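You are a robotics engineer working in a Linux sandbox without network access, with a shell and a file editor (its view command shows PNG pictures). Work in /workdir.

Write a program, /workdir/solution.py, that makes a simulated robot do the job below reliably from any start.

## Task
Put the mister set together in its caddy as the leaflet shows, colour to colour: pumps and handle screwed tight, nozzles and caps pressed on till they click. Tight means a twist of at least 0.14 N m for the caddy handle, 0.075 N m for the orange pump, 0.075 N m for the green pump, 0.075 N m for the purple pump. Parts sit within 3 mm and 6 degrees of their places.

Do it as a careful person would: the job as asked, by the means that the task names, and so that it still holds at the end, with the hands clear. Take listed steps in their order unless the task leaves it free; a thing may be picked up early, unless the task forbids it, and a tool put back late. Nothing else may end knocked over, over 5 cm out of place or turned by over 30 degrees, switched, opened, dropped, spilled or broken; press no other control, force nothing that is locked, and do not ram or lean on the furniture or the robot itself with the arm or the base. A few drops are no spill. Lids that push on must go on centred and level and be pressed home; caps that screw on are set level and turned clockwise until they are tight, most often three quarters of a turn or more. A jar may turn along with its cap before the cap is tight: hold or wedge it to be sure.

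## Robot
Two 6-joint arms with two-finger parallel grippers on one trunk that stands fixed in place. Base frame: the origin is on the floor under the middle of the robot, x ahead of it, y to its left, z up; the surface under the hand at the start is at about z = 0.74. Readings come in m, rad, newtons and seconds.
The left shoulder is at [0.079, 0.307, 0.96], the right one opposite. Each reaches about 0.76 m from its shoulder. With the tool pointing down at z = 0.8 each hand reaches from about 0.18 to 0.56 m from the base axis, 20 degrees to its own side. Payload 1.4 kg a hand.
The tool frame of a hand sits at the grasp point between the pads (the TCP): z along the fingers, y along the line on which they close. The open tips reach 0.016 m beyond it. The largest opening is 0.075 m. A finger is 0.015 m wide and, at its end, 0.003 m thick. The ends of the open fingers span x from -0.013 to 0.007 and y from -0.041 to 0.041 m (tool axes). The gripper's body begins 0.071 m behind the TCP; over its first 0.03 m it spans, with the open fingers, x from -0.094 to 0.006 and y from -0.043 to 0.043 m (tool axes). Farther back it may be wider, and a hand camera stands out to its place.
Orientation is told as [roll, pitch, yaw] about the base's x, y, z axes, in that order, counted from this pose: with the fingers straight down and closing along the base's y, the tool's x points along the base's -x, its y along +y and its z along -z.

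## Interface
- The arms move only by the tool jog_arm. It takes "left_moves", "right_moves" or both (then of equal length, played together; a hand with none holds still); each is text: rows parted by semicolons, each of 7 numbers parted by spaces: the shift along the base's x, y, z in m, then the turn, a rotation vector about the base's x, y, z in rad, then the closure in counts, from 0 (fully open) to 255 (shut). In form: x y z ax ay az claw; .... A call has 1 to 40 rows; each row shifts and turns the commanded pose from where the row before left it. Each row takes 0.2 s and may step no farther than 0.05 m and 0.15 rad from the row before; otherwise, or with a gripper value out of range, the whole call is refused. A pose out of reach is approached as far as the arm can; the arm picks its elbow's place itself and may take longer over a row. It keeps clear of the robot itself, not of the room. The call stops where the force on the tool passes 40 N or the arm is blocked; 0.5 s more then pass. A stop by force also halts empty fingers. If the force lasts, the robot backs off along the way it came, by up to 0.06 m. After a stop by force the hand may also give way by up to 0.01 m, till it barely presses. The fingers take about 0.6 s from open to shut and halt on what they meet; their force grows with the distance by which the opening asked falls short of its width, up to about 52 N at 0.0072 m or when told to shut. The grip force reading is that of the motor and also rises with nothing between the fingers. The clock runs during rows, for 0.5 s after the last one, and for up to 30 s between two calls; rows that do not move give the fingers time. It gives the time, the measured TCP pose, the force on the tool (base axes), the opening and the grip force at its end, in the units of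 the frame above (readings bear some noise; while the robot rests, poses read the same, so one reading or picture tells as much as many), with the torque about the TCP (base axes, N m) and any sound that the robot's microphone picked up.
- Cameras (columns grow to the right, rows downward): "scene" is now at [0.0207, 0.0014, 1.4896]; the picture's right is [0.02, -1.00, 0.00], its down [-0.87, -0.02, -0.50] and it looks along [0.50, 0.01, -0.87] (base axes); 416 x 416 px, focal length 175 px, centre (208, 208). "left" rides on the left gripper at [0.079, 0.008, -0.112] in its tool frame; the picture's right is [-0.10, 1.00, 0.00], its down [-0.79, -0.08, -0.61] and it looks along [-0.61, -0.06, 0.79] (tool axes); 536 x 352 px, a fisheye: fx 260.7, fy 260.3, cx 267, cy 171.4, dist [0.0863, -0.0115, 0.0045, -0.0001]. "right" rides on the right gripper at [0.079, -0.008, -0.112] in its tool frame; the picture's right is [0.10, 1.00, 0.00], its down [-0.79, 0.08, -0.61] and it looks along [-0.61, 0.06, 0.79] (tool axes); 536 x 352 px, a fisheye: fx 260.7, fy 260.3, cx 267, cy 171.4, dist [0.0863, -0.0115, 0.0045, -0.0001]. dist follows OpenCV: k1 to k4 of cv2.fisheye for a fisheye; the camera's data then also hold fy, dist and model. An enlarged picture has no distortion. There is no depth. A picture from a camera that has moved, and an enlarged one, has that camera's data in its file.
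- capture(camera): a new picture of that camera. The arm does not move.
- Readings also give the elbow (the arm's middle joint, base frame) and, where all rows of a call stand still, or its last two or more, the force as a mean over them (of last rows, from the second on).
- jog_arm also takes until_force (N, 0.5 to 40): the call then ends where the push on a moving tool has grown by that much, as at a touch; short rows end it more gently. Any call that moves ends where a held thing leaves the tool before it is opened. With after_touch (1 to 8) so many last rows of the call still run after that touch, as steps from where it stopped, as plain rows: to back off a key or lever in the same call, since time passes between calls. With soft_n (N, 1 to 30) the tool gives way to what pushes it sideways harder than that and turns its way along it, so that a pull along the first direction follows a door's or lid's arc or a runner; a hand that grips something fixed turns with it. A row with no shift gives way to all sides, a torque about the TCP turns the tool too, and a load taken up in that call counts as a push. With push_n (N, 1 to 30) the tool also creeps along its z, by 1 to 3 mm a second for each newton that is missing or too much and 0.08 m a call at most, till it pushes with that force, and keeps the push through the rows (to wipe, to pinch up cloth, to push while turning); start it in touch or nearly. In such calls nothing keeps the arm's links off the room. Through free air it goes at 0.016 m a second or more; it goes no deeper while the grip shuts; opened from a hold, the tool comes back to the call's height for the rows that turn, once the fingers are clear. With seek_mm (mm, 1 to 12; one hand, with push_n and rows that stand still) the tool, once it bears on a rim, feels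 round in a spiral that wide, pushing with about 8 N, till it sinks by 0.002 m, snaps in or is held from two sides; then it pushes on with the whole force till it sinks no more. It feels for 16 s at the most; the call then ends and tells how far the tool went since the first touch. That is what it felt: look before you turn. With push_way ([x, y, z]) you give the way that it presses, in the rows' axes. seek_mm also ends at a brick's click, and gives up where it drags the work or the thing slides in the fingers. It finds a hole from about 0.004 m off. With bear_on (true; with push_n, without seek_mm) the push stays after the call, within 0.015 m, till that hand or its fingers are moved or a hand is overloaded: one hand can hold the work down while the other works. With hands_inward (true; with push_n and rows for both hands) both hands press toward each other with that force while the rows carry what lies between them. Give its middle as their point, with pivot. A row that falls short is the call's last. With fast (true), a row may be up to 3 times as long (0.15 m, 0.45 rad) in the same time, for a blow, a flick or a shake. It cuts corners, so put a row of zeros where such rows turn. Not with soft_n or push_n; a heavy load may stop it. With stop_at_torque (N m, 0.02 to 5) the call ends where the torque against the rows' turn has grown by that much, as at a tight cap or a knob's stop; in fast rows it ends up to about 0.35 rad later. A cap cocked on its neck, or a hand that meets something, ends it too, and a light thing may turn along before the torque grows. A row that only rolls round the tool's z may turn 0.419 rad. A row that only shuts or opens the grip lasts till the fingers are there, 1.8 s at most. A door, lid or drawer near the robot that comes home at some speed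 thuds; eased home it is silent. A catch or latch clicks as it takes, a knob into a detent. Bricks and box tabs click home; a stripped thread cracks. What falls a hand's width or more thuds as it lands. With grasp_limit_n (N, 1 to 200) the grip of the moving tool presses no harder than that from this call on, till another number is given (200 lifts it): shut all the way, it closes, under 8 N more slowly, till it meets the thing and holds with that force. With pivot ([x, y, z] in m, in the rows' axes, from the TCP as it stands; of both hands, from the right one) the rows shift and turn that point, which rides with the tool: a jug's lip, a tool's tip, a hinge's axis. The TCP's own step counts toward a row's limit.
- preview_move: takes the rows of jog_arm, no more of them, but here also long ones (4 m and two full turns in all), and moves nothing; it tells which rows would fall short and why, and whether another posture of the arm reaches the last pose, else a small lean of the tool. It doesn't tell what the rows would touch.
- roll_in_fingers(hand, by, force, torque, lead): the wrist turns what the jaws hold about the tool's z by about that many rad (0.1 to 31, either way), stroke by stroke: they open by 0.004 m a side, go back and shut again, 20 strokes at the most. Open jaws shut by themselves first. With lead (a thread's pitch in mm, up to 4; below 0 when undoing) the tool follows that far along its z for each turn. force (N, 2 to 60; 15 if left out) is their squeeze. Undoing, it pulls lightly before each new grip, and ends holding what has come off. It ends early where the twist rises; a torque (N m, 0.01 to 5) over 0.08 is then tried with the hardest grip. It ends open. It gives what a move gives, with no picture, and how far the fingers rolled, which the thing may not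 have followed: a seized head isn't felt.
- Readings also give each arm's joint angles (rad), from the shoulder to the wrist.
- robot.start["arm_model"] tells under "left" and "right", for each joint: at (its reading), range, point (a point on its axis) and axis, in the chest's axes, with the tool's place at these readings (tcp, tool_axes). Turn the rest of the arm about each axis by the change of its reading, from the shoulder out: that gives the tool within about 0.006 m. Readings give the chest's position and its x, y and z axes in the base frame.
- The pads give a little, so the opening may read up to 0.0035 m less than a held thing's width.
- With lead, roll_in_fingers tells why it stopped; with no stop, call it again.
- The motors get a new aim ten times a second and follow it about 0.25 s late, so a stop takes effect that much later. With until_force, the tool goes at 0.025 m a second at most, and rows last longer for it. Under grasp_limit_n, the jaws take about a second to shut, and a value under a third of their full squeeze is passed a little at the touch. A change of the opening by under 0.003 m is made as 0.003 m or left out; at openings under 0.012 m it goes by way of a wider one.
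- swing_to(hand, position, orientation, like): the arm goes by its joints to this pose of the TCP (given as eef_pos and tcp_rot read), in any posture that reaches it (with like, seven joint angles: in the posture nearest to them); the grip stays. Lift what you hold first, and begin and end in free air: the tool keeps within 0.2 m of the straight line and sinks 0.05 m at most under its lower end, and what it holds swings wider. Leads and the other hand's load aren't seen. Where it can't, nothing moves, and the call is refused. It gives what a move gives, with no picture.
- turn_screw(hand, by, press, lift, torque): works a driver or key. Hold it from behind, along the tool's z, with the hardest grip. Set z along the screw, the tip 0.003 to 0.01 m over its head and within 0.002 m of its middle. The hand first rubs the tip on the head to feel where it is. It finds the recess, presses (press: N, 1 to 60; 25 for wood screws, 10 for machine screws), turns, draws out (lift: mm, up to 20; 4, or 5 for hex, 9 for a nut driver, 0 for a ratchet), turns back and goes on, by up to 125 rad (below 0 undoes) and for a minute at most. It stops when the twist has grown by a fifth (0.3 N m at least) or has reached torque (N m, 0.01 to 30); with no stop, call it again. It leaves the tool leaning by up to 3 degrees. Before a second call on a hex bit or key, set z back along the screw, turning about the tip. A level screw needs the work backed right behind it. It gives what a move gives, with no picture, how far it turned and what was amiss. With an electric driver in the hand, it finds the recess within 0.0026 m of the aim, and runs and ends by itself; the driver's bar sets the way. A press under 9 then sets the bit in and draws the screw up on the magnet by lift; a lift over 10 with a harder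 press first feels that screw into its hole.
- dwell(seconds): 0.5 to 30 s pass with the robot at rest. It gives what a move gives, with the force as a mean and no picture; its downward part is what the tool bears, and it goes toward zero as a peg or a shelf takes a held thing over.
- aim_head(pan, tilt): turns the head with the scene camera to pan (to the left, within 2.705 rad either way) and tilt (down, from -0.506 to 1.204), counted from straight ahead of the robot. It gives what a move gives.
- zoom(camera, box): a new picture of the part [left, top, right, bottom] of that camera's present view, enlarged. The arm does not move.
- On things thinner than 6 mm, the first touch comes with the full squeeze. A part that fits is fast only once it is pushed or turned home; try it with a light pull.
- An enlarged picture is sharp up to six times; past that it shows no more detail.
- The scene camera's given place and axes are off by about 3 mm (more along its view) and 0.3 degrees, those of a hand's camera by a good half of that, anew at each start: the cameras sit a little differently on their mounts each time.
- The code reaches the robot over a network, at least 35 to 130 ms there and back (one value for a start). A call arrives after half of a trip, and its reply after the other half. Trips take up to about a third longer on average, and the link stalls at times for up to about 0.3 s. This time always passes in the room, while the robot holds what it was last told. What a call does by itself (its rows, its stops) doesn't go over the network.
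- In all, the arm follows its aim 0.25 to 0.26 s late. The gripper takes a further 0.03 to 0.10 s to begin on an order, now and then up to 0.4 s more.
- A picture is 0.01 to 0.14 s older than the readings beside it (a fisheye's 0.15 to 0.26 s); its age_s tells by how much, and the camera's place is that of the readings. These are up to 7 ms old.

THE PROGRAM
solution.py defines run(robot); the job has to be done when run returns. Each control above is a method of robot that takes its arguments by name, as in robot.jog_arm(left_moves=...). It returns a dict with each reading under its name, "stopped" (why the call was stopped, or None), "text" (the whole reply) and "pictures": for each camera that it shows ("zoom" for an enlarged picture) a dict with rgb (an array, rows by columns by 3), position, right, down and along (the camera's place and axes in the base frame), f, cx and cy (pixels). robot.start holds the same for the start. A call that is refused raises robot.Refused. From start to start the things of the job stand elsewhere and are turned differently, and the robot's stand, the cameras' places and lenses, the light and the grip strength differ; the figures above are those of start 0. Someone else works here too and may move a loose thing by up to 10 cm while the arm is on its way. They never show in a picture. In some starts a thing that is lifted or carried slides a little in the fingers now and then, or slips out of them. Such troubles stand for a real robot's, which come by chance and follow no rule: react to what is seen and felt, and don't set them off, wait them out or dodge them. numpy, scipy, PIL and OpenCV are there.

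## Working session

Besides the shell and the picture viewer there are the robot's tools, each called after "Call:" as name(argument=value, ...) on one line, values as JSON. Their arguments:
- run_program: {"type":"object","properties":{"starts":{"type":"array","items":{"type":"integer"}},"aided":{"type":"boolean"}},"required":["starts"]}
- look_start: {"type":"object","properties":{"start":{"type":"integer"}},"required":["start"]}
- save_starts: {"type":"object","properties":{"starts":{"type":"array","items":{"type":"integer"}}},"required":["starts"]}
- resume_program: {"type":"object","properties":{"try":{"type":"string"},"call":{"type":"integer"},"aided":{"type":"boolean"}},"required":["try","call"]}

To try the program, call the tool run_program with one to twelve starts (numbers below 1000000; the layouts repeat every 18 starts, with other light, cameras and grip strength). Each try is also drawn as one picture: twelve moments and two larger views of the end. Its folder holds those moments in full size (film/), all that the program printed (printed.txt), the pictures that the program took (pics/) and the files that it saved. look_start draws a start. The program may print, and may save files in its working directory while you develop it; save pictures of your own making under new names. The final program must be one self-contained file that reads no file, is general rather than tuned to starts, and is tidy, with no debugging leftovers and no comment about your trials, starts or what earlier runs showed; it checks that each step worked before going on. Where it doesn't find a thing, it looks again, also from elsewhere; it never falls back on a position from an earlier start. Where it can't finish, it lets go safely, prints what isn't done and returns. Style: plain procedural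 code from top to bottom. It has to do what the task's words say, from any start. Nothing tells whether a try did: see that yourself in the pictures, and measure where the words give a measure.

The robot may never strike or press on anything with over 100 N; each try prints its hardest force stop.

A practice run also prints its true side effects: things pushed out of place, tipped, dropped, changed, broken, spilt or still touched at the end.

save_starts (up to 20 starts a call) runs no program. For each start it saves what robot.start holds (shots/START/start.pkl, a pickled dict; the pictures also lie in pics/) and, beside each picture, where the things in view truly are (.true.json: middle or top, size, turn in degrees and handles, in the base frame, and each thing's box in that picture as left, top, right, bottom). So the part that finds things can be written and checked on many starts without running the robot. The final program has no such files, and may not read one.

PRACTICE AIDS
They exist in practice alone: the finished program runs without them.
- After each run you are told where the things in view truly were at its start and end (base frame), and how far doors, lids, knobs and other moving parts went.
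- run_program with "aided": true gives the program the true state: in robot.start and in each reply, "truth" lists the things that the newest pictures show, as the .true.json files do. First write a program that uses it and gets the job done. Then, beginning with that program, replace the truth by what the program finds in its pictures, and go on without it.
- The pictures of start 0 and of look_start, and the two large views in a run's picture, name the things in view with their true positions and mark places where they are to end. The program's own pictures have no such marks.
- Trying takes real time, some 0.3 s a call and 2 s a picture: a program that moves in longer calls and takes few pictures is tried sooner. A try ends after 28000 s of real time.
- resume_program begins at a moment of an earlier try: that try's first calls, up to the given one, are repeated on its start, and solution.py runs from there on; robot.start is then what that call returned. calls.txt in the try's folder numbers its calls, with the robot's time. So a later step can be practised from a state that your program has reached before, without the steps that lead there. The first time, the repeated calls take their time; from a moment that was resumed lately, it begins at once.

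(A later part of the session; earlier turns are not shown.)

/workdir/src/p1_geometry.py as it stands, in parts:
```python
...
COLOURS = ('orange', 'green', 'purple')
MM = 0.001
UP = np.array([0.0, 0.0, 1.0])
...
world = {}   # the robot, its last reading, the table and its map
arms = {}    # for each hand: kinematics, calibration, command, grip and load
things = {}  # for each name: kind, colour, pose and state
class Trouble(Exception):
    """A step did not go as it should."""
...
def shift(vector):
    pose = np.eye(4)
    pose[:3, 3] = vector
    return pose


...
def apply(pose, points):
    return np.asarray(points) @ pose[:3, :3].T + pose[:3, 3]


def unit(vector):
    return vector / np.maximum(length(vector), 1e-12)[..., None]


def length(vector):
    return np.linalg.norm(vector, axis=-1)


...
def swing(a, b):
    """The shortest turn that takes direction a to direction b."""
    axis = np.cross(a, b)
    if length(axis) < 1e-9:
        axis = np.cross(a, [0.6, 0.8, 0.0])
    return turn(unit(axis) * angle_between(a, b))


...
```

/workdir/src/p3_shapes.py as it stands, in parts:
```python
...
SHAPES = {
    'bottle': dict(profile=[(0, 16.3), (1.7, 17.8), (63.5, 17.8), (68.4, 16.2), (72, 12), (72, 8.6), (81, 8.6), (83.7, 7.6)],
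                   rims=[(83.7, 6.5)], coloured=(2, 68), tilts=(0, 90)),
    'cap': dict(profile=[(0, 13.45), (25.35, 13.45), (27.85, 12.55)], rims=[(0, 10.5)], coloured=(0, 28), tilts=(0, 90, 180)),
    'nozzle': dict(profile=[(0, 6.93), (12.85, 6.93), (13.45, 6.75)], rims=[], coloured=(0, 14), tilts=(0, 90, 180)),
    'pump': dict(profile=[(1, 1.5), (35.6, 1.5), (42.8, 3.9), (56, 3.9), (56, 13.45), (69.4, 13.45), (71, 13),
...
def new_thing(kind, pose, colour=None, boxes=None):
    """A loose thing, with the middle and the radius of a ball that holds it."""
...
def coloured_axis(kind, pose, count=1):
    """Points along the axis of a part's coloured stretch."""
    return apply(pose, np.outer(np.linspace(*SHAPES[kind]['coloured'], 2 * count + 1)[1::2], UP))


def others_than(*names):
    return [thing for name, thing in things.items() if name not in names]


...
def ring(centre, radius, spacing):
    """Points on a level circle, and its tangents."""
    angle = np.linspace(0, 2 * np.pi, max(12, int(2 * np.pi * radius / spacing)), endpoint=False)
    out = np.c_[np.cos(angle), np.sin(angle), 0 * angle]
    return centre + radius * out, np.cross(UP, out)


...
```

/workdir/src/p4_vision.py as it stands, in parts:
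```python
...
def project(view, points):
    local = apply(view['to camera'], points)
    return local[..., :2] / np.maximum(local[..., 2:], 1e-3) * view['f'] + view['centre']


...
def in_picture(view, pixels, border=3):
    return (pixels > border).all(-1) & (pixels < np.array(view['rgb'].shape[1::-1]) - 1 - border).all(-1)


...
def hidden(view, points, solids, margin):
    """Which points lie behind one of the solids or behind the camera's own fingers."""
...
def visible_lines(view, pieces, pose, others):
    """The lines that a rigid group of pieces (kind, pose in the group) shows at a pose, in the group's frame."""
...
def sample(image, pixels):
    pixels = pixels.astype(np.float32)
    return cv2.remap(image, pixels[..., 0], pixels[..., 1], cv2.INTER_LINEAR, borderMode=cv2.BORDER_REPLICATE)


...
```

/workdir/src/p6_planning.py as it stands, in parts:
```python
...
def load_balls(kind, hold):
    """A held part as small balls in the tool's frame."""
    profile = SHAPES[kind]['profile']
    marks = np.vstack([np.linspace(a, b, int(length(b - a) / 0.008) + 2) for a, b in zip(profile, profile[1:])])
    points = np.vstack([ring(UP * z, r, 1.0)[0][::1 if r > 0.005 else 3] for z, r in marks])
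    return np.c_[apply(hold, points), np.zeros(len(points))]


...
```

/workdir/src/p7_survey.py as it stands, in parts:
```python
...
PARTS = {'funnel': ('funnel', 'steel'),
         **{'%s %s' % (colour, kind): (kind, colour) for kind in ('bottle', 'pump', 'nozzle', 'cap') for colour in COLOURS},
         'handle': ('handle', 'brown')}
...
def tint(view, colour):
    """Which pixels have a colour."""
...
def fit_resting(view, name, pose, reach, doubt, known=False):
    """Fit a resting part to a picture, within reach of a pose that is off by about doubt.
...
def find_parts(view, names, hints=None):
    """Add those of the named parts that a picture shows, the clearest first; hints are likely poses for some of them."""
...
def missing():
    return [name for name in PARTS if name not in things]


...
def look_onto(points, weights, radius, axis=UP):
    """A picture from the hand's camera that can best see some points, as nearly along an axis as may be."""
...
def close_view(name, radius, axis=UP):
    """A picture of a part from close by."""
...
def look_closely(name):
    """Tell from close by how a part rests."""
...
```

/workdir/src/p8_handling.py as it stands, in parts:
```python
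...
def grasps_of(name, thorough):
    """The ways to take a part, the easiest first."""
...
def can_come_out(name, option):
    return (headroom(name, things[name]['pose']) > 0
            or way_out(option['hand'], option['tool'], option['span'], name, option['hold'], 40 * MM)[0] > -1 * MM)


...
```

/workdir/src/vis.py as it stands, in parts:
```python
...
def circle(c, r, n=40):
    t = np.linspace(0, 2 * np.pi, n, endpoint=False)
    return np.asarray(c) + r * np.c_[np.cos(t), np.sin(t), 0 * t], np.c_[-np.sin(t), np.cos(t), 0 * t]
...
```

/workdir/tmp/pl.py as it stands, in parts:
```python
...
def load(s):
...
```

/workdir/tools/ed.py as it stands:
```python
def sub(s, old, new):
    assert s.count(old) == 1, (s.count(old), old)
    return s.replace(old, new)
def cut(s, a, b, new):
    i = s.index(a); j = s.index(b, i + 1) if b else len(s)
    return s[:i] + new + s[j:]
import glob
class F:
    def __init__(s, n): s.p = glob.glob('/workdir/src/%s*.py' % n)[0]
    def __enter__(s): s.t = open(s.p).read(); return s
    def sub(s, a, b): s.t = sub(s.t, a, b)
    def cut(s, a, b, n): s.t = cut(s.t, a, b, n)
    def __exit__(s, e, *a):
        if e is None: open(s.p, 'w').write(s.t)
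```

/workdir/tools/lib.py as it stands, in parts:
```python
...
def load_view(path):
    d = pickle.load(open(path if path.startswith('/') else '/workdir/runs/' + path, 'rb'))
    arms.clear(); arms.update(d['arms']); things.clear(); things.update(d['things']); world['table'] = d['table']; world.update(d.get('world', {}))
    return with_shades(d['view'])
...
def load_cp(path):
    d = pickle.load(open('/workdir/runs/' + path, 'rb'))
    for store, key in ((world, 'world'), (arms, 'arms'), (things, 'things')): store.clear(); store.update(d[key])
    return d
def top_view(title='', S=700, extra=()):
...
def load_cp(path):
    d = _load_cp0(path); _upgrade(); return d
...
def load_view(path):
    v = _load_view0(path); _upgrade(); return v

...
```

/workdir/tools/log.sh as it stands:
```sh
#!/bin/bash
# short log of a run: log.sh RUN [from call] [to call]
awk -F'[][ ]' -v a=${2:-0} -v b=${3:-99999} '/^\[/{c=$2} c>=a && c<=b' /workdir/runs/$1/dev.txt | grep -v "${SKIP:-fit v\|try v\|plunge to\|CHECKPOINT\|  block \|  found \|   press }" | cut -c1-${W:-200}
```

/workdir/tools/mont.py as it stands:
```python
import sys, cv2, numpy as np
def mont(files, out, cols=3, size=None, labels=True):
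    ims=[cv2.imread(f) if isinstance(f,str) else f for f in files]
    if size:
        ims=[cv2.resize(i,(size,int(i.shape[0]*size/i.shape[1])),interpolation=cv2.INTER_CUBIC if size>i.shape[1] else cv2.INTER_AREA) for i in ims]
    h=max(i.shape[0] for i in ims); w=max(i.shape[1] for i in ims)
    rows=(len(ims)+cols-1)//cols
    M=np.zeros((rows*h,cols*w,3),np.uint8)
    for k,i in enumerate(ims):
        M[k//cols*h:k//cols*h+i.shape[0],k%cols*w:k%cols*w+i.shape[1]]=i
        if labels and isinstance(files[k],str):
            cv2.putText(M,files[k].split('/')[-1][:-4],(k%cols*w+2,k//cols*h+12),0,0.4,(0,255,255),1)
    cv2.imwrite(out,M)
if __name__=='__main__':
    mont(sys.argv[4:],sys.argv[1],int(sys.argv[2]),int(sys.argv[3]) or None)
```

View /workdir/tmp/m.png

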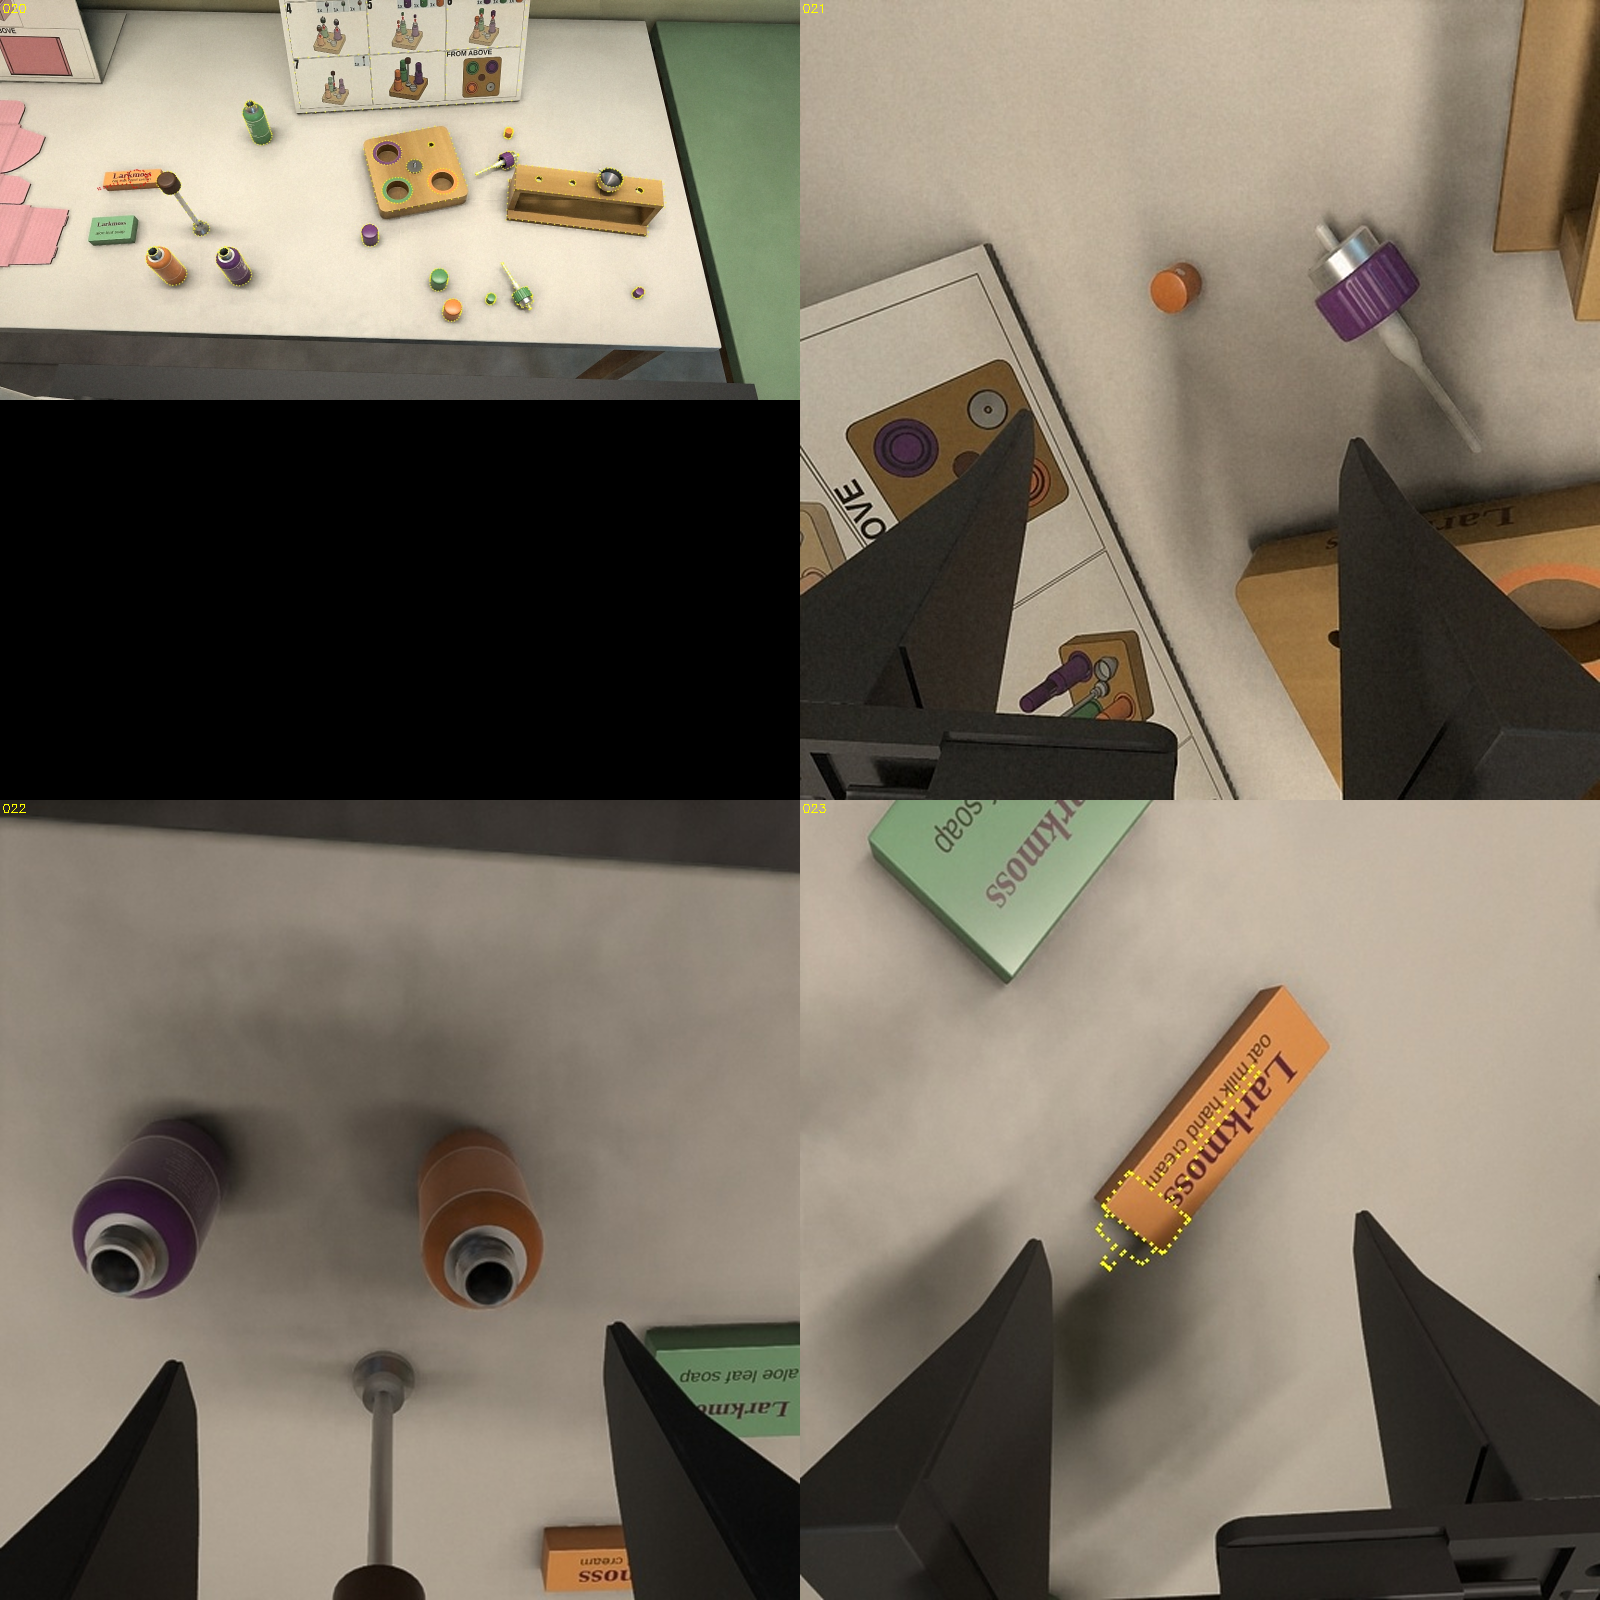

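```bash
cd /workdir && cat > tmp/f1.py <<'E'
import sys,re,os; sys.path.insert(0,'tools')
from lib import *
out=[]
for run in sorted(glob.glob('runs/04[5-9]*')+glob.glob('runs/05*')):
    if not os.path.exists(run+'/dev.txt'): continue
    last={}
    for l in open(run+'/dev.txt'):
        m=re.search(r'try v(\d+) (.*) ([\d.]+)$',l)
        if m: last[m[2]]=int(m[1])
        m=re.search(r'found (.*?) ([\d.]+) \[(.*?)\] \[(.*?)\]',l)
        if m and m[1] in last and float(m[2])<0.9:
            n=last[m[1]]; f='%s/v/%03d.pkl'%(run,n)
            if not os.path.exists(f): continue
            d=pickle.load(open(f,'rb'))
            t=d['truth'].get({'funnel':'refill funnel','handle':'caddy handle'}.get(m[1],m[1]))
            p=np.array(m[3].split(),float)/1000+np.array(m[4].split(),float)*SHAPES[PARTS[m[1]][0]]['height']/2
            err=length(p-t['centre'])*1000 if t else -1
            out.append((float(m[2]),run[5:],n,d['view']['camera'],m[1],round(err)))
pickle.dump(out,open('tmp/finds.pkl','wb'))
print(len(out))
for o in sorted(out):
    if o[0]<0.74 or o[5]>20 or o[5]<0: print(o)
E
OMP_NUM_THREADS=1 python3 tmp/f1.py
```

```text
300
(0.61, '045_start102', 78, 'right', 'orange pump', 11)
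(0.61, '046_start109', 24, 'right', 'funnel', 12)
(0.61, '051_start167', 45, 'right', 'green bottle', 13)
(0.61, '052_start177', 23, 'left', 'orange pump', 815)
(0.62, '051_start167', 66, 'left', 'green bottle', 172)
(0.64, '046_start120', 34, 'right', 'funnel', 11)
(0.65, '046_start119', 24, 'left', 'funnel', 15)
(0.65, '046_start119', 40, 'left', 'funnel', 15)
(0.65, '051_start167', 81, 'left', 'green bottle', 170)
(0.65, '052_start176', 56, 'right', 'purple pump', 4)
(0.66, '049_start135', 40, 'left', 'funnel', 206)
(0.66, '050_start144', 21, 'right', 'orange pump', 271)
(0.66, '051_start163', 73, 'left', 'orange bottle', 810)
(0.67, '046_start119', 36, 'left', 'funnel', 15)
(0.67, '051_start164', 79, 'left', 'purple bottle', 20)
(0.68, '049_start135', 30, 'left', 'funnel', 49)
(0.68, '051_start160', 32, 'left', 'funnel', 19)
(0.68, '051_start161', 28, 'left', 'orange pump', 2)
(0.68, '051_start167', 71, 'left', 'green bottle', 183)
(0.68, '052_start176', 43, 'right', 'purple pump', 1)
(0.69, '046_start106', 27, 'right', 'funnel', 25)
(0.69, '046_start120', 174, 'right', 'green nozzle', 1)
(0.69, '049_start126', 25, 'right', 'funnel', 2)
(0.69, '051_start160', 28, 'left', 'funnel', 16)
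(0.69, '051_start161', 24, 'left', 'funnel', 43)
(0.69, '051_start163', 85, 'left', 'orange bottle', 811)
(0.69, '051_start167', 76, 'left', 'green bottle', 172)
(0.7, '045_start92', 23, 'left', 'handle', 2)
(0.7, '046_start119', 31, 'left', 'funnel', 278)
(0.7, '051_start167', 87, 'left', 'green bottle', 175)
(0.71, '045_start94', 129, 'right', 'orange nozzle', 417)
(0.71, '046_start106', 24, 'right', 'funnel', 28)
(0.71, '049_start135', 96, 'right', 'orange pump', 2)
(0.71, '051_start160', 24, 'right', 'funnel', 16)
(0.71, '051_start163', 52, 'right', 'orange bottle', 1005)
(0.71, '051_start163', 81, 'left', 'orange bottle', 853)
(0.72, '045_start94', 35, 'scene', 'orange nozzle', 396)
(0.72, '049_start126', 155, 'right', 'green nozzle', 486)
(0.72, '049_start135', 26, 'left', 'funnel', 205)
(0.72, '050_start155', 1, 'scene', 'purple pump', 9)
(0.73, '045_start102', 76, 'scene', 'green nozzle', 384)
(0.73, '049_start132', 24, 'right', 'funnel', 9)
(0.73, '051_start159', 27, 'right', 'funnel', 4)
(0.73, '051_start160', 36, 'left', 'funnel', 14)
(0.73, '051_start160', 76, 'scene', 'green bottle', 3)
(0.75, '045_start91', 1, 'scene', 'orange nozzle', 531)
(0.76, '049_start126', 149, 'right', 'green nozzle', 484)
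(0.76, '051_start163', 68, 'left', 'orange bottle', 810)
(0.76, '051_start164', 21, 'left', 'handle', 429)
(0.77, '051_start158', 23, 'scene', 'funnel', 37)
(0.8, '046_start120', 33, 'scene', 'funnel', 27)
(0.81, '045_start101', 39, 'right', 'funnel', 125)
(0.81, '045_start91', 1, 'scene', 'green pump', 49)
(0.81, '046_start106', 23, 'scene', 'funnel', 25)
(0.81, '046_start106', 26, 'scene', 'funnel', 25)
(0.82, '045_start104', 1, 'scene', 'purple pump', 21)
(0.83, '045_start101', 31, 'right', 'funnel', 128)
(0.83, '046_start107', 30, 'left', 'orange pump', 162)
(0.84, '045_start101', 48, 'right', 'funnel', 225)
(0.84, '045_start101', 52, 'right', 'funnel', 130)
(0.84, '049_start141', 33, 'scene', 'funnel', 123)
(0.85, '046_start107', 1, 'scene', 'green pump', 40)
(0.85, '049_start126', 24, 'scene', 'funnel', 25)
(0.85, '049_start141', 35, 'scene', 'funnel', 123)
(0.86, '051_start159', 163, 'right', 'orange bottle', 337)
(0.86, '051_start163', 25, 'scene', 'funnel', 122)
(0.86, '051_start163', 27, 'scene', 'funnel', 122)
(0.86, '051_start163', 29, 'scene', 'funnel', 122)
(0.87, '051_start161', 1, 'scene', 'green pump', 39)
(0.87, '051_start163', 23, 'scene', 'funnel', 128)
(0.87, '051_start163', 31, 'scene', 'funnel', 104)
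(0.88, '045_start102', 76, 'scene', 'orange nozzle', 67)
(0.88, '049_start135', 34, 'left', 'funnel', 137)
(0.88, '051_start161', 27, 'scene', 'funnel', 533)
(0.89, '051_start161', 135, 'left', 'orange pump', 1010)
```

```bash
cd /workdir && cat > tmp/f2.py <<'E'
import sys,re,os; sys.path.insert(0,'tools')
from lib import *
from mont import mont
cases=[o for o in sorted(pickle.load(open('tmp/finds.pkl','rb'))) if o[4]!='funnel' and (o[0]<0.8 or o[5]>60)]
ims=[];keep=[]
for sc,run,n,cam,name,err in cases:
    v=load_view('%s/v/%03d.pkl'%(run,n)); old=things.pop(name,None)
    # pose as found in the run
    pose=None
    lines=open('runs/%s/dev.txt'%run).read().split('\n')
    k=[i for i,l in enumerate(lines) if 'try v%d %s '%(n,name) in l][0]
    m=[re.search(r'found (.*?) ([\d.]+) \[(.*?)\] \[(.*?)\]',l) for l in lines[k:] if 'found '+name in l][0]
    pose=shift(np.array(m[3].split(),float)/1000)@swing(UP,unit(np.array(m[4].split(),float)))
    s,pose=fit_resting(v,name,pose,2*MM,1*MM)
    keep.append((run,n,name,pose,err))
    im=v['rgb'][...,::-1].copy()
    P,T=visible_lines(v,[(PARTS[name][0],np.eye(4))],pose,others_than(name))
    c=project(v,coloured_axis(PARTS[name][0],pose))[0]; r=(SHAPES[PARTS[name][0]]['height']*.7+.02)*v['f']/length(pose[:3,3]-v['eye'])
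    K=130/r
    im=cv2.warpAffine(im,np.array([[K,0,130-K*c[0]],[0,K,130-K*c[1]]]),(260,260))
    for u in project(v,apply(pose,P)): cv2.circle(im,tuple(int(x) for x in (u-c)*K+130),1,(0,255,255),-1)
    cv2.putText(im,'%d %s %.2f/%.2f e%d'%(len(ims),name,sc,s,err),(2,12),0,.42,(0,0,255),1)
    ims.append(im)
pickle.dump(keep,open('tmp/cases.pkl','wb'))
mont(ims,'tmp/m.png',7)
E
OMP_NUM_THREADS=1 python3 tmp/f2.py
```

```text
(no output)
```

View /workdir/tmp/m.png

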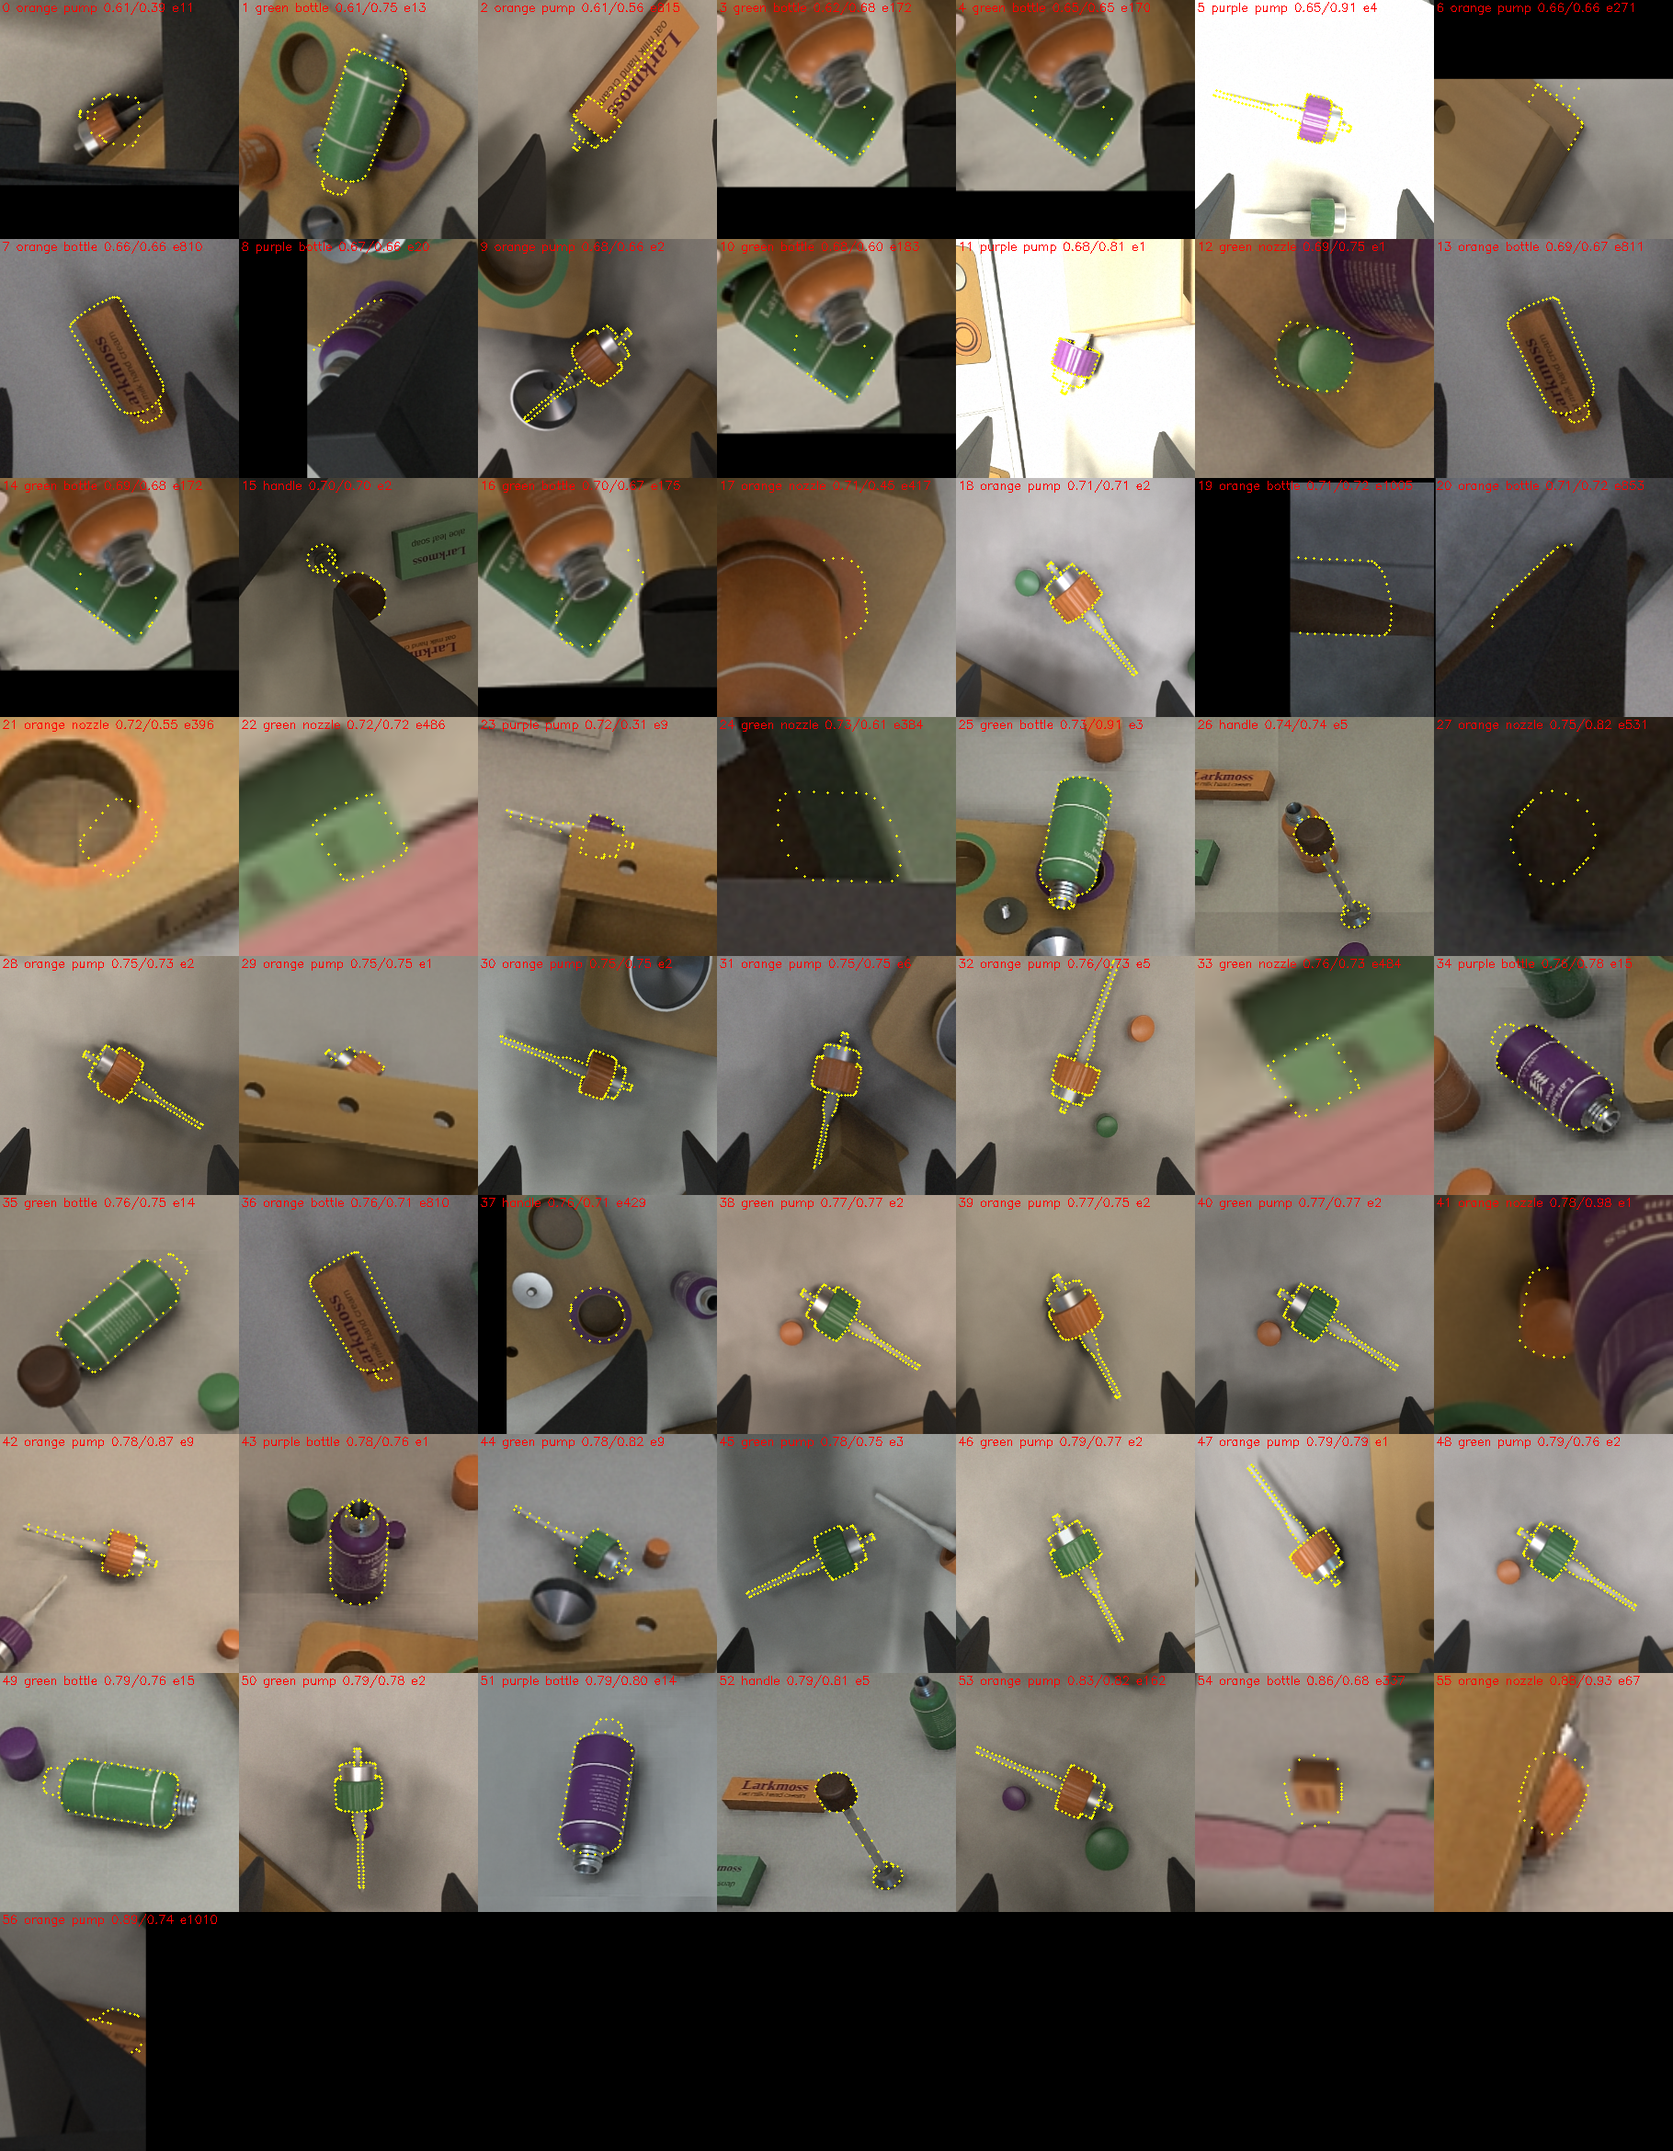

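```bash
cd /workdir && python3 - <<'E'
import sys; sys.path.insert(0,'tools')
from ed import F
with F('p7') as f:
    f.sub("""    across = unit(np.cross(pose[:3, 2], view['eye'] - axis[3])) * (radius + 4 * MM)
    spills = sample(tint(view, colour), project(view, axis + np.array([across, -across])[:, None])).mean() * (kind != 'funnel')
    return coloured * (1 - 0.5 * spills)
""","""    sight = unit(view['eye'] - axis[3])
    across = unit(np.cross(pose[:3, 2], sight))
    along = np.cross(sight, across)
    half = np.ptp(SHAPES[kind]['coloured']) / 2 * abs(along @ pose[:3, 2]) + radius * abs(sight @ pose[:3, 2])
    sides = axis + np.array([[across], [-across]]) * (radius + 4 * MM)
    ends = np.linspace(axis[3] - across * radius, axis[3] + across * radius, 9)[1:-1] + np.array([[along], [-along]]) * (half + 5 * MM)
    spills = sample(tint(view, colour), project(view, np.vstack([sides, ends]))).mean(1) * (colour in COLOURS)
    return coloured * (1 - 0.5 * spills[:2].mean()) * (1 - 0.22 * spills[2:].max())
""")
    f.sub("""                    things[name] = new_thing(PARTS[name][0], pose, PARTS[name][1])
""","""                    things[name] = dict(new_thing(PARTS[name][0], pose, PARTS[name][1]), score=score)
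""")
    f.sub("""            for found in set(sought) & set(things):
                things[found].update({'out of sight': True, 'seen closely': True})
""","""            for found in [found for found in sought if found in things]:
                things[found].update({'out of sight': True, 'seen closely': True})
                if things[found]['score'] < 0.75 or not in_full_view(view, found):
                    look_closely(found)
""")
    f.sub('''def hunt(name, points, weights, count):''','''def in_full_view(view, name):
    points = load_balls(things[name]['kind'], things[name]['pose'])[:, :3]
    return in_picture(view, project(view, points), 20).all() and not hidden(view, points, [], MM).any()


def hunt(name, points, weights, count):''')
    f.sub('''    """Tell from close by how a part rests."""
    view, thing = close_view(name, 0.09), things.pop(name)
    find_parts(view, missing(), {name: thing['pose']})
    if name not in things:
        world['fallen'].add(name)
        raise Trouble('the %s is not where it seemed to be' % name)
    things[name].update({'out of sight': thing.get('out of sight'), 'seen closely': True})
''','''    """See from close by how a part rests, or else take it off the map. Tells whether it is there."""
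    view, thing = close_view(name, 0.09), things.pop(name)
    if view:
        find_parts(view, missing(), {name: thing['pose']})
    if name in things:
        things[name].update({'out of sight': thing.get('out of sight'), 'seen closely': True})
    return name in things
''')
    f.sub('''    """A picture of a part from close by."""
    middle = coloured_axis(things[name]['kind'], things[name]['pose'])[0]
    view = look_onto(np.vstack([middle, ring(middle, 0.02, 1)[0]]), np.r_[6.0, np.ones(12)], radius, axis)
    if not view:
        raise Trouble('neither camera gets a view of the %s' % name)
    return view
''','''    """A picture of a part from close by, if either camera can get one."""
    middle = coloured_axis(things[name]['kind'], things[name]['pose'])[0]
    return look_onto(np.vstack([middle, ring(middle, 0.02, 1)[0]]), np.r_[6.0, np.ones(12)], radius, axis)
''')
    f.sub("""        view = close_view(name, thing['extent'] + 12 * MM, 10 * axis)
""","""        view = close_view(name, thing['extent'] + 12 * MM, 10 * axis)
        if not view:
            break
""")
with F('p8') as f:
    f.sub('''def hover_at(name):''','''def make_sure_of(name):
    if not look_closely(name):
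        world['fallen'].add(name)
        raise Trouble('the %s is not where it seemed to be' % name)


def hover_at(name):''')
    f.sub("""things[name].get('seen closely'):
        look_closely(name)""","""things[name].get('seen closely'):
        make_sure_of(name)""")
    f.sub("return look_closely(name)","return make_sure_of(name)")
E
cat > tmp/f3.py <<'E'
import sys,re,os; sys.path.insert(0,'tools')
from lib import *
for i,(run,n,name,pose,err) in enumerate(pickle.load(open('tmp/cases.pkl','rb'))):
    v=load_view('%s/v/%03d.pkl'%(run,n)); things.pop(name,None)
    s,pose=fit_resting(v,name,pose,2*MM,1*MM)
    things[name]=new_thing(PARTS[name][0],pose,PARTS[name][1])
    print('%d:%s%.2f%s'%(i,'F' if err>60 else '',s,'' if v['camera']=='scene' else '+' if in_full_view(v,name) else '-'),end='  ')
E
OMP_NUM_THREADS=1 python3 tmp/f3.py; echo; SKIP='fit v\|plunge to\|CHECKPOINT\|  block \|   press ' W=200 bash tools/log.sh 052_start173 86 | grep -v "stroke\|inspect\|reach miss" | tail -60
```

```text
0:0.36-  1:0.75+  2:F0.47+  3:F0.60-  4:F0.61-  5:0.91+  6:F0.64-  7:F0.50+  8:0.58-  9:0.67+  10:F0.53-  11:0.77+  12:0.75+  13:F0.56+  14:F0.61-  15:0.77-  16:F0.67-  17:F0.39+  18:0.73+  19:F0.63-  20:F0.75-  21:F0.46  22:F0.56+  23:0.32  24:F0.50  25:0.93  26:0.96  27:F0.66  28:0.72+  29:0.71  30:0.76+  31:0.70+  32:0.74+  33:F0.57+  34:0.78  35:0.75  36:F0.62-  37:F0.78+  38:0.77+  39:0.74+  40:0.77+  41:0.98+  42:0.91  43:0.78  44:0.84  45:0.74+  46:0.78+  47:0.78+  48:0.77+  49:0.75  50:0.79+  51:0.78  52:0.92  53:F0.83+  54:F0.68+  55:F0.83  56:F0.56-  
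[100 146s]   fence green nozzle now 0 later 0
[100 146s]   fence purple nozzle now 0 later 0
[100 146s]   fence orange cap now 1 later 1
[100 146s]   fence green cap now 1 later 1
[100 146s]   fence purple cap now 0 later 0
[100 146s]  plan funnel left lean -50 span 36 roll 0.00 open 56 grasp 4.1 total 7.5
[110 168s]  put: cost 3.5 seat [0. 0. 1.]
[113 174s]   attempt funnel 0 correction 0.0 0.0
[125 194s] DONE funnel (array([40., 38., 10.]), 0, [0.463, 0.229, 0.76], 88.0) cpu 30
[141 199s]  plan orange bottle left lean -10 span 36 roll 0.00 open 56 grasp 0.1 total 0.3
[151 216s]  put: cost 0.2 seat [-0. -0.  1.]
[154 220s]   attempt orange bottle 0 correction 0.0 0.0
[166 239s] DONE orange bottle (array([ 37., -41.,  31.]), 0, [0.463, 0.229, 0.76], 88.0) cpu 33
[166 239s]  plan purple bottle left lean -10 span 36 roll 0.00 open 56 grasp 0.1 total 0.3
[176 253s]  put: cost 0.2 seat [-0. -0.  1.]
[179 256s]   attempt purple bottle 0 correction 0.0 0.0
[192 278s] DONE purple bottle (array([-38.,  40.,  31.]), 0, [0.463, 0.229, 0.76], 88.0) cpu 34
[192 278s]  plan green bottle left lean -10 span 36 roll 0.00 open 56 grasp 0.1 total 0.3
[202 291s]  put: cost 0.2 seat [ 0. -0.  1.]
[205 296s]   attempt green bottle 0 correction 0.0 0.0
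[218 318s] DONE green bottle (array([-42., -37.,  31.]), 0, [0.463, 0.229, 0.76], 88.0) cpu 36
[238 332s]    try v43 orange pump 0.88
[238 332s]   found orange pump 0.88 [ 458.55 -223.9   755.98] [ 0.85 -0.53 -0.  ]
[238 332s]  plan orange pump right lean -100 span 27 roll 0.00 open 37 grasp 9.3 total 25.0
[248 348s]  put: cost 15.7 [383.   -72.96 755.87] [0.31 0.95 0.  ]
[258 367s]  plan orange pump left lean -60 span 27 roll 0.00 open 47 grasp 3.4 total 7.9
[269 390s]  put: cost 4.3 seat [-0. -0.  1.]
[273 399s]   attempt orange pump 0 correction 0.0 0.0
[373 596s] DONE orange pump (array([ 36., -40.,  50.]), 0, [0.463, 0.229, 0.76], 88.0) cpu 48
[378 610s]    try v63 purple pump 0.89
[378 610s]   found purple pump 0.89 [627.71  38.82 751.88] [-0.15 -0.99  0.06]
[378 610s]  plan purple pump left lean 90 span 3 roll 0.00 open 13 grasp 8.6 total 25.9
[383 631s] TROUBLE the purple pump is not where it was ['attempt', 'put_in', 'put_in', 'pick', 'grasp', 'hover_at', 'refit_resting']
[402 641s]    try v65 purple pump 0.88
[402 641s]   found purple pump 0.88 [624.7  -22.81 754.66] [ 0.01 -1.    0.02]
[406 654s]    try v66 green pump 0.81
[406 654s]   found green pump 0.81 [479.93 -78.01 753.53] [-0.38  0.92  0.05]
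[406 654s]  plan green pump right lean -70 span 27 roll 0.00 open 47 grasp 2.6 total 8.4
[416 668s]  put: cost 6.1 seat [ 0. -0.  1.]
[420 676s]   attempt green pump 0 correction 0.0 0.0
[522 882s] DONE green pump (array([-42., -38.,  50.]), 0, [0.463, 0.229, 0.76], 87.0) cpu 63
[527 895s]    try v82 purple pump 0.85
[527 895s]   found purple pump 0.85 [629.41 -21.68 749.84] [-0.07 -0.99  0.1 ]
[527 895s] TROUBLE neither hand can get the purple pump to its place ['attempt', 'put_in', 'put_in', 'pick', 'grasp', 'hover_at', 'plan_pick']
[546 907s]  plan green nozzle left lean -20 span 14 roll 0.00 open 34 grasp 0.4 total 10.7
[556 926s]  put: cost 10.4 [404.49  69.93 742.42] [0. 0. 1.]
[566 941s] TROUBLE neither hand can get the purple pump to its place ['attempt', 'put_in', 'put_in', 'pick', 'grasp', 'hover_at', 'plan_pick']
[585 951s]  plan green cap left lean -40 span 27 roll 0.00 open 47 grasp 1.4 total 12.8
[595 970s]  put: cost 11.4 [415.51 -71.06 742.42] [0. 0. 1.]
[605 987s] TROUBLE neither hand can get the purple pump to its place ['attempt', 'put_in', 'put_in', 'pick', 'grasp', 'hover_at', 'plan_pick']
[624 998s] TROUBLE neither hand can get the purple pump to its place ['attempt', 'put_in', 'put_in', 'pick', 'grasp', 'hover_at', 'plan_pick']
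[639 998s] TROUBLE neither hand can get the purple pump to its place ['attempt', 'put_in', 'put_in', 'pick', 'grasp', 'hover_at', 'plan_pick']
[654 998s] TROUBLE neither hand can get the purple pump to its place ['attempt', 'put_in', 'put_in', 'pick', 'grasp', 'hover_at', 'plan_pick']
[669 998s] END cpu 81
```

```bash
cd /workdir && ls runs/052_start173/*.pkl | tr '\n' ' '; cat > tmp/h6.py <<'E'
import sys; sys.path.insert(0,'tools')
from lib import *
from mont import mont
d=load_cp('052_start173/cp_end.pkl')
mont([top_view('end'),'runs/052_start173/v/064.jpg','runs/052_start173/v/082.jpg','runs/052_start173/v/065.jpg'],'tmp/m.png',2,700)
import time
t=time.time(); g=grasps_of('purple pump',True); print(len(g),time.time()-t)
for o in g[:10]: print(o['hand'],'%.1f'%o['cost'],o['span'],o['opening'],np.degrees(np.arctan2(o['hold'][0,2],-o['hold'][2,2])),can_come_out('purple pump',o))
print(things['rack']['pose'][:3,3],things['purple pump']['pose'][:3,2:], arms['left']['point'][0], arms['right']['point'][0])
E
OMP_NUM_THREADS=1 python3 tmp/h6.py
```

```text
runs/052_start173/cp_end.pkl runs/052_start173/cp_funnel_100.pkl runs/052_start173/cp_green_bottle_192.pkl runs/052_start173/cp_green_pump_402.pkl runs/052_start173/cp_orange_bottle_141.pkl runs/052_start173/cp_orange_pump_234.pkl runs/052_start173/cp_purple_bottle_166.pkl runs/052_start173/cp_purple_pump_373.pkl runs/052_start173/cp_purple_pump_522.pkl runs/052_start173/cp_purple_pump_566.pkl runs/052_start173/cp_purple_pump_605.pkl runs/052_start173/cp_purple_pump_624.pkl runs/052_start173/cp_purple_pump_639.pkl runs/052_start173/cp_purple_pump_654.pkl runs/052_start173/cp_ready.pkl 0 0.5155751705169678
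[ 0.55 -0.12  0.74] [[-0.07  0.63]
 [-0.99 -0.02]
 [ 0.1   0.75]] [0.06 0.3  0.92] [ 0.06 -0.3   0.92]
```

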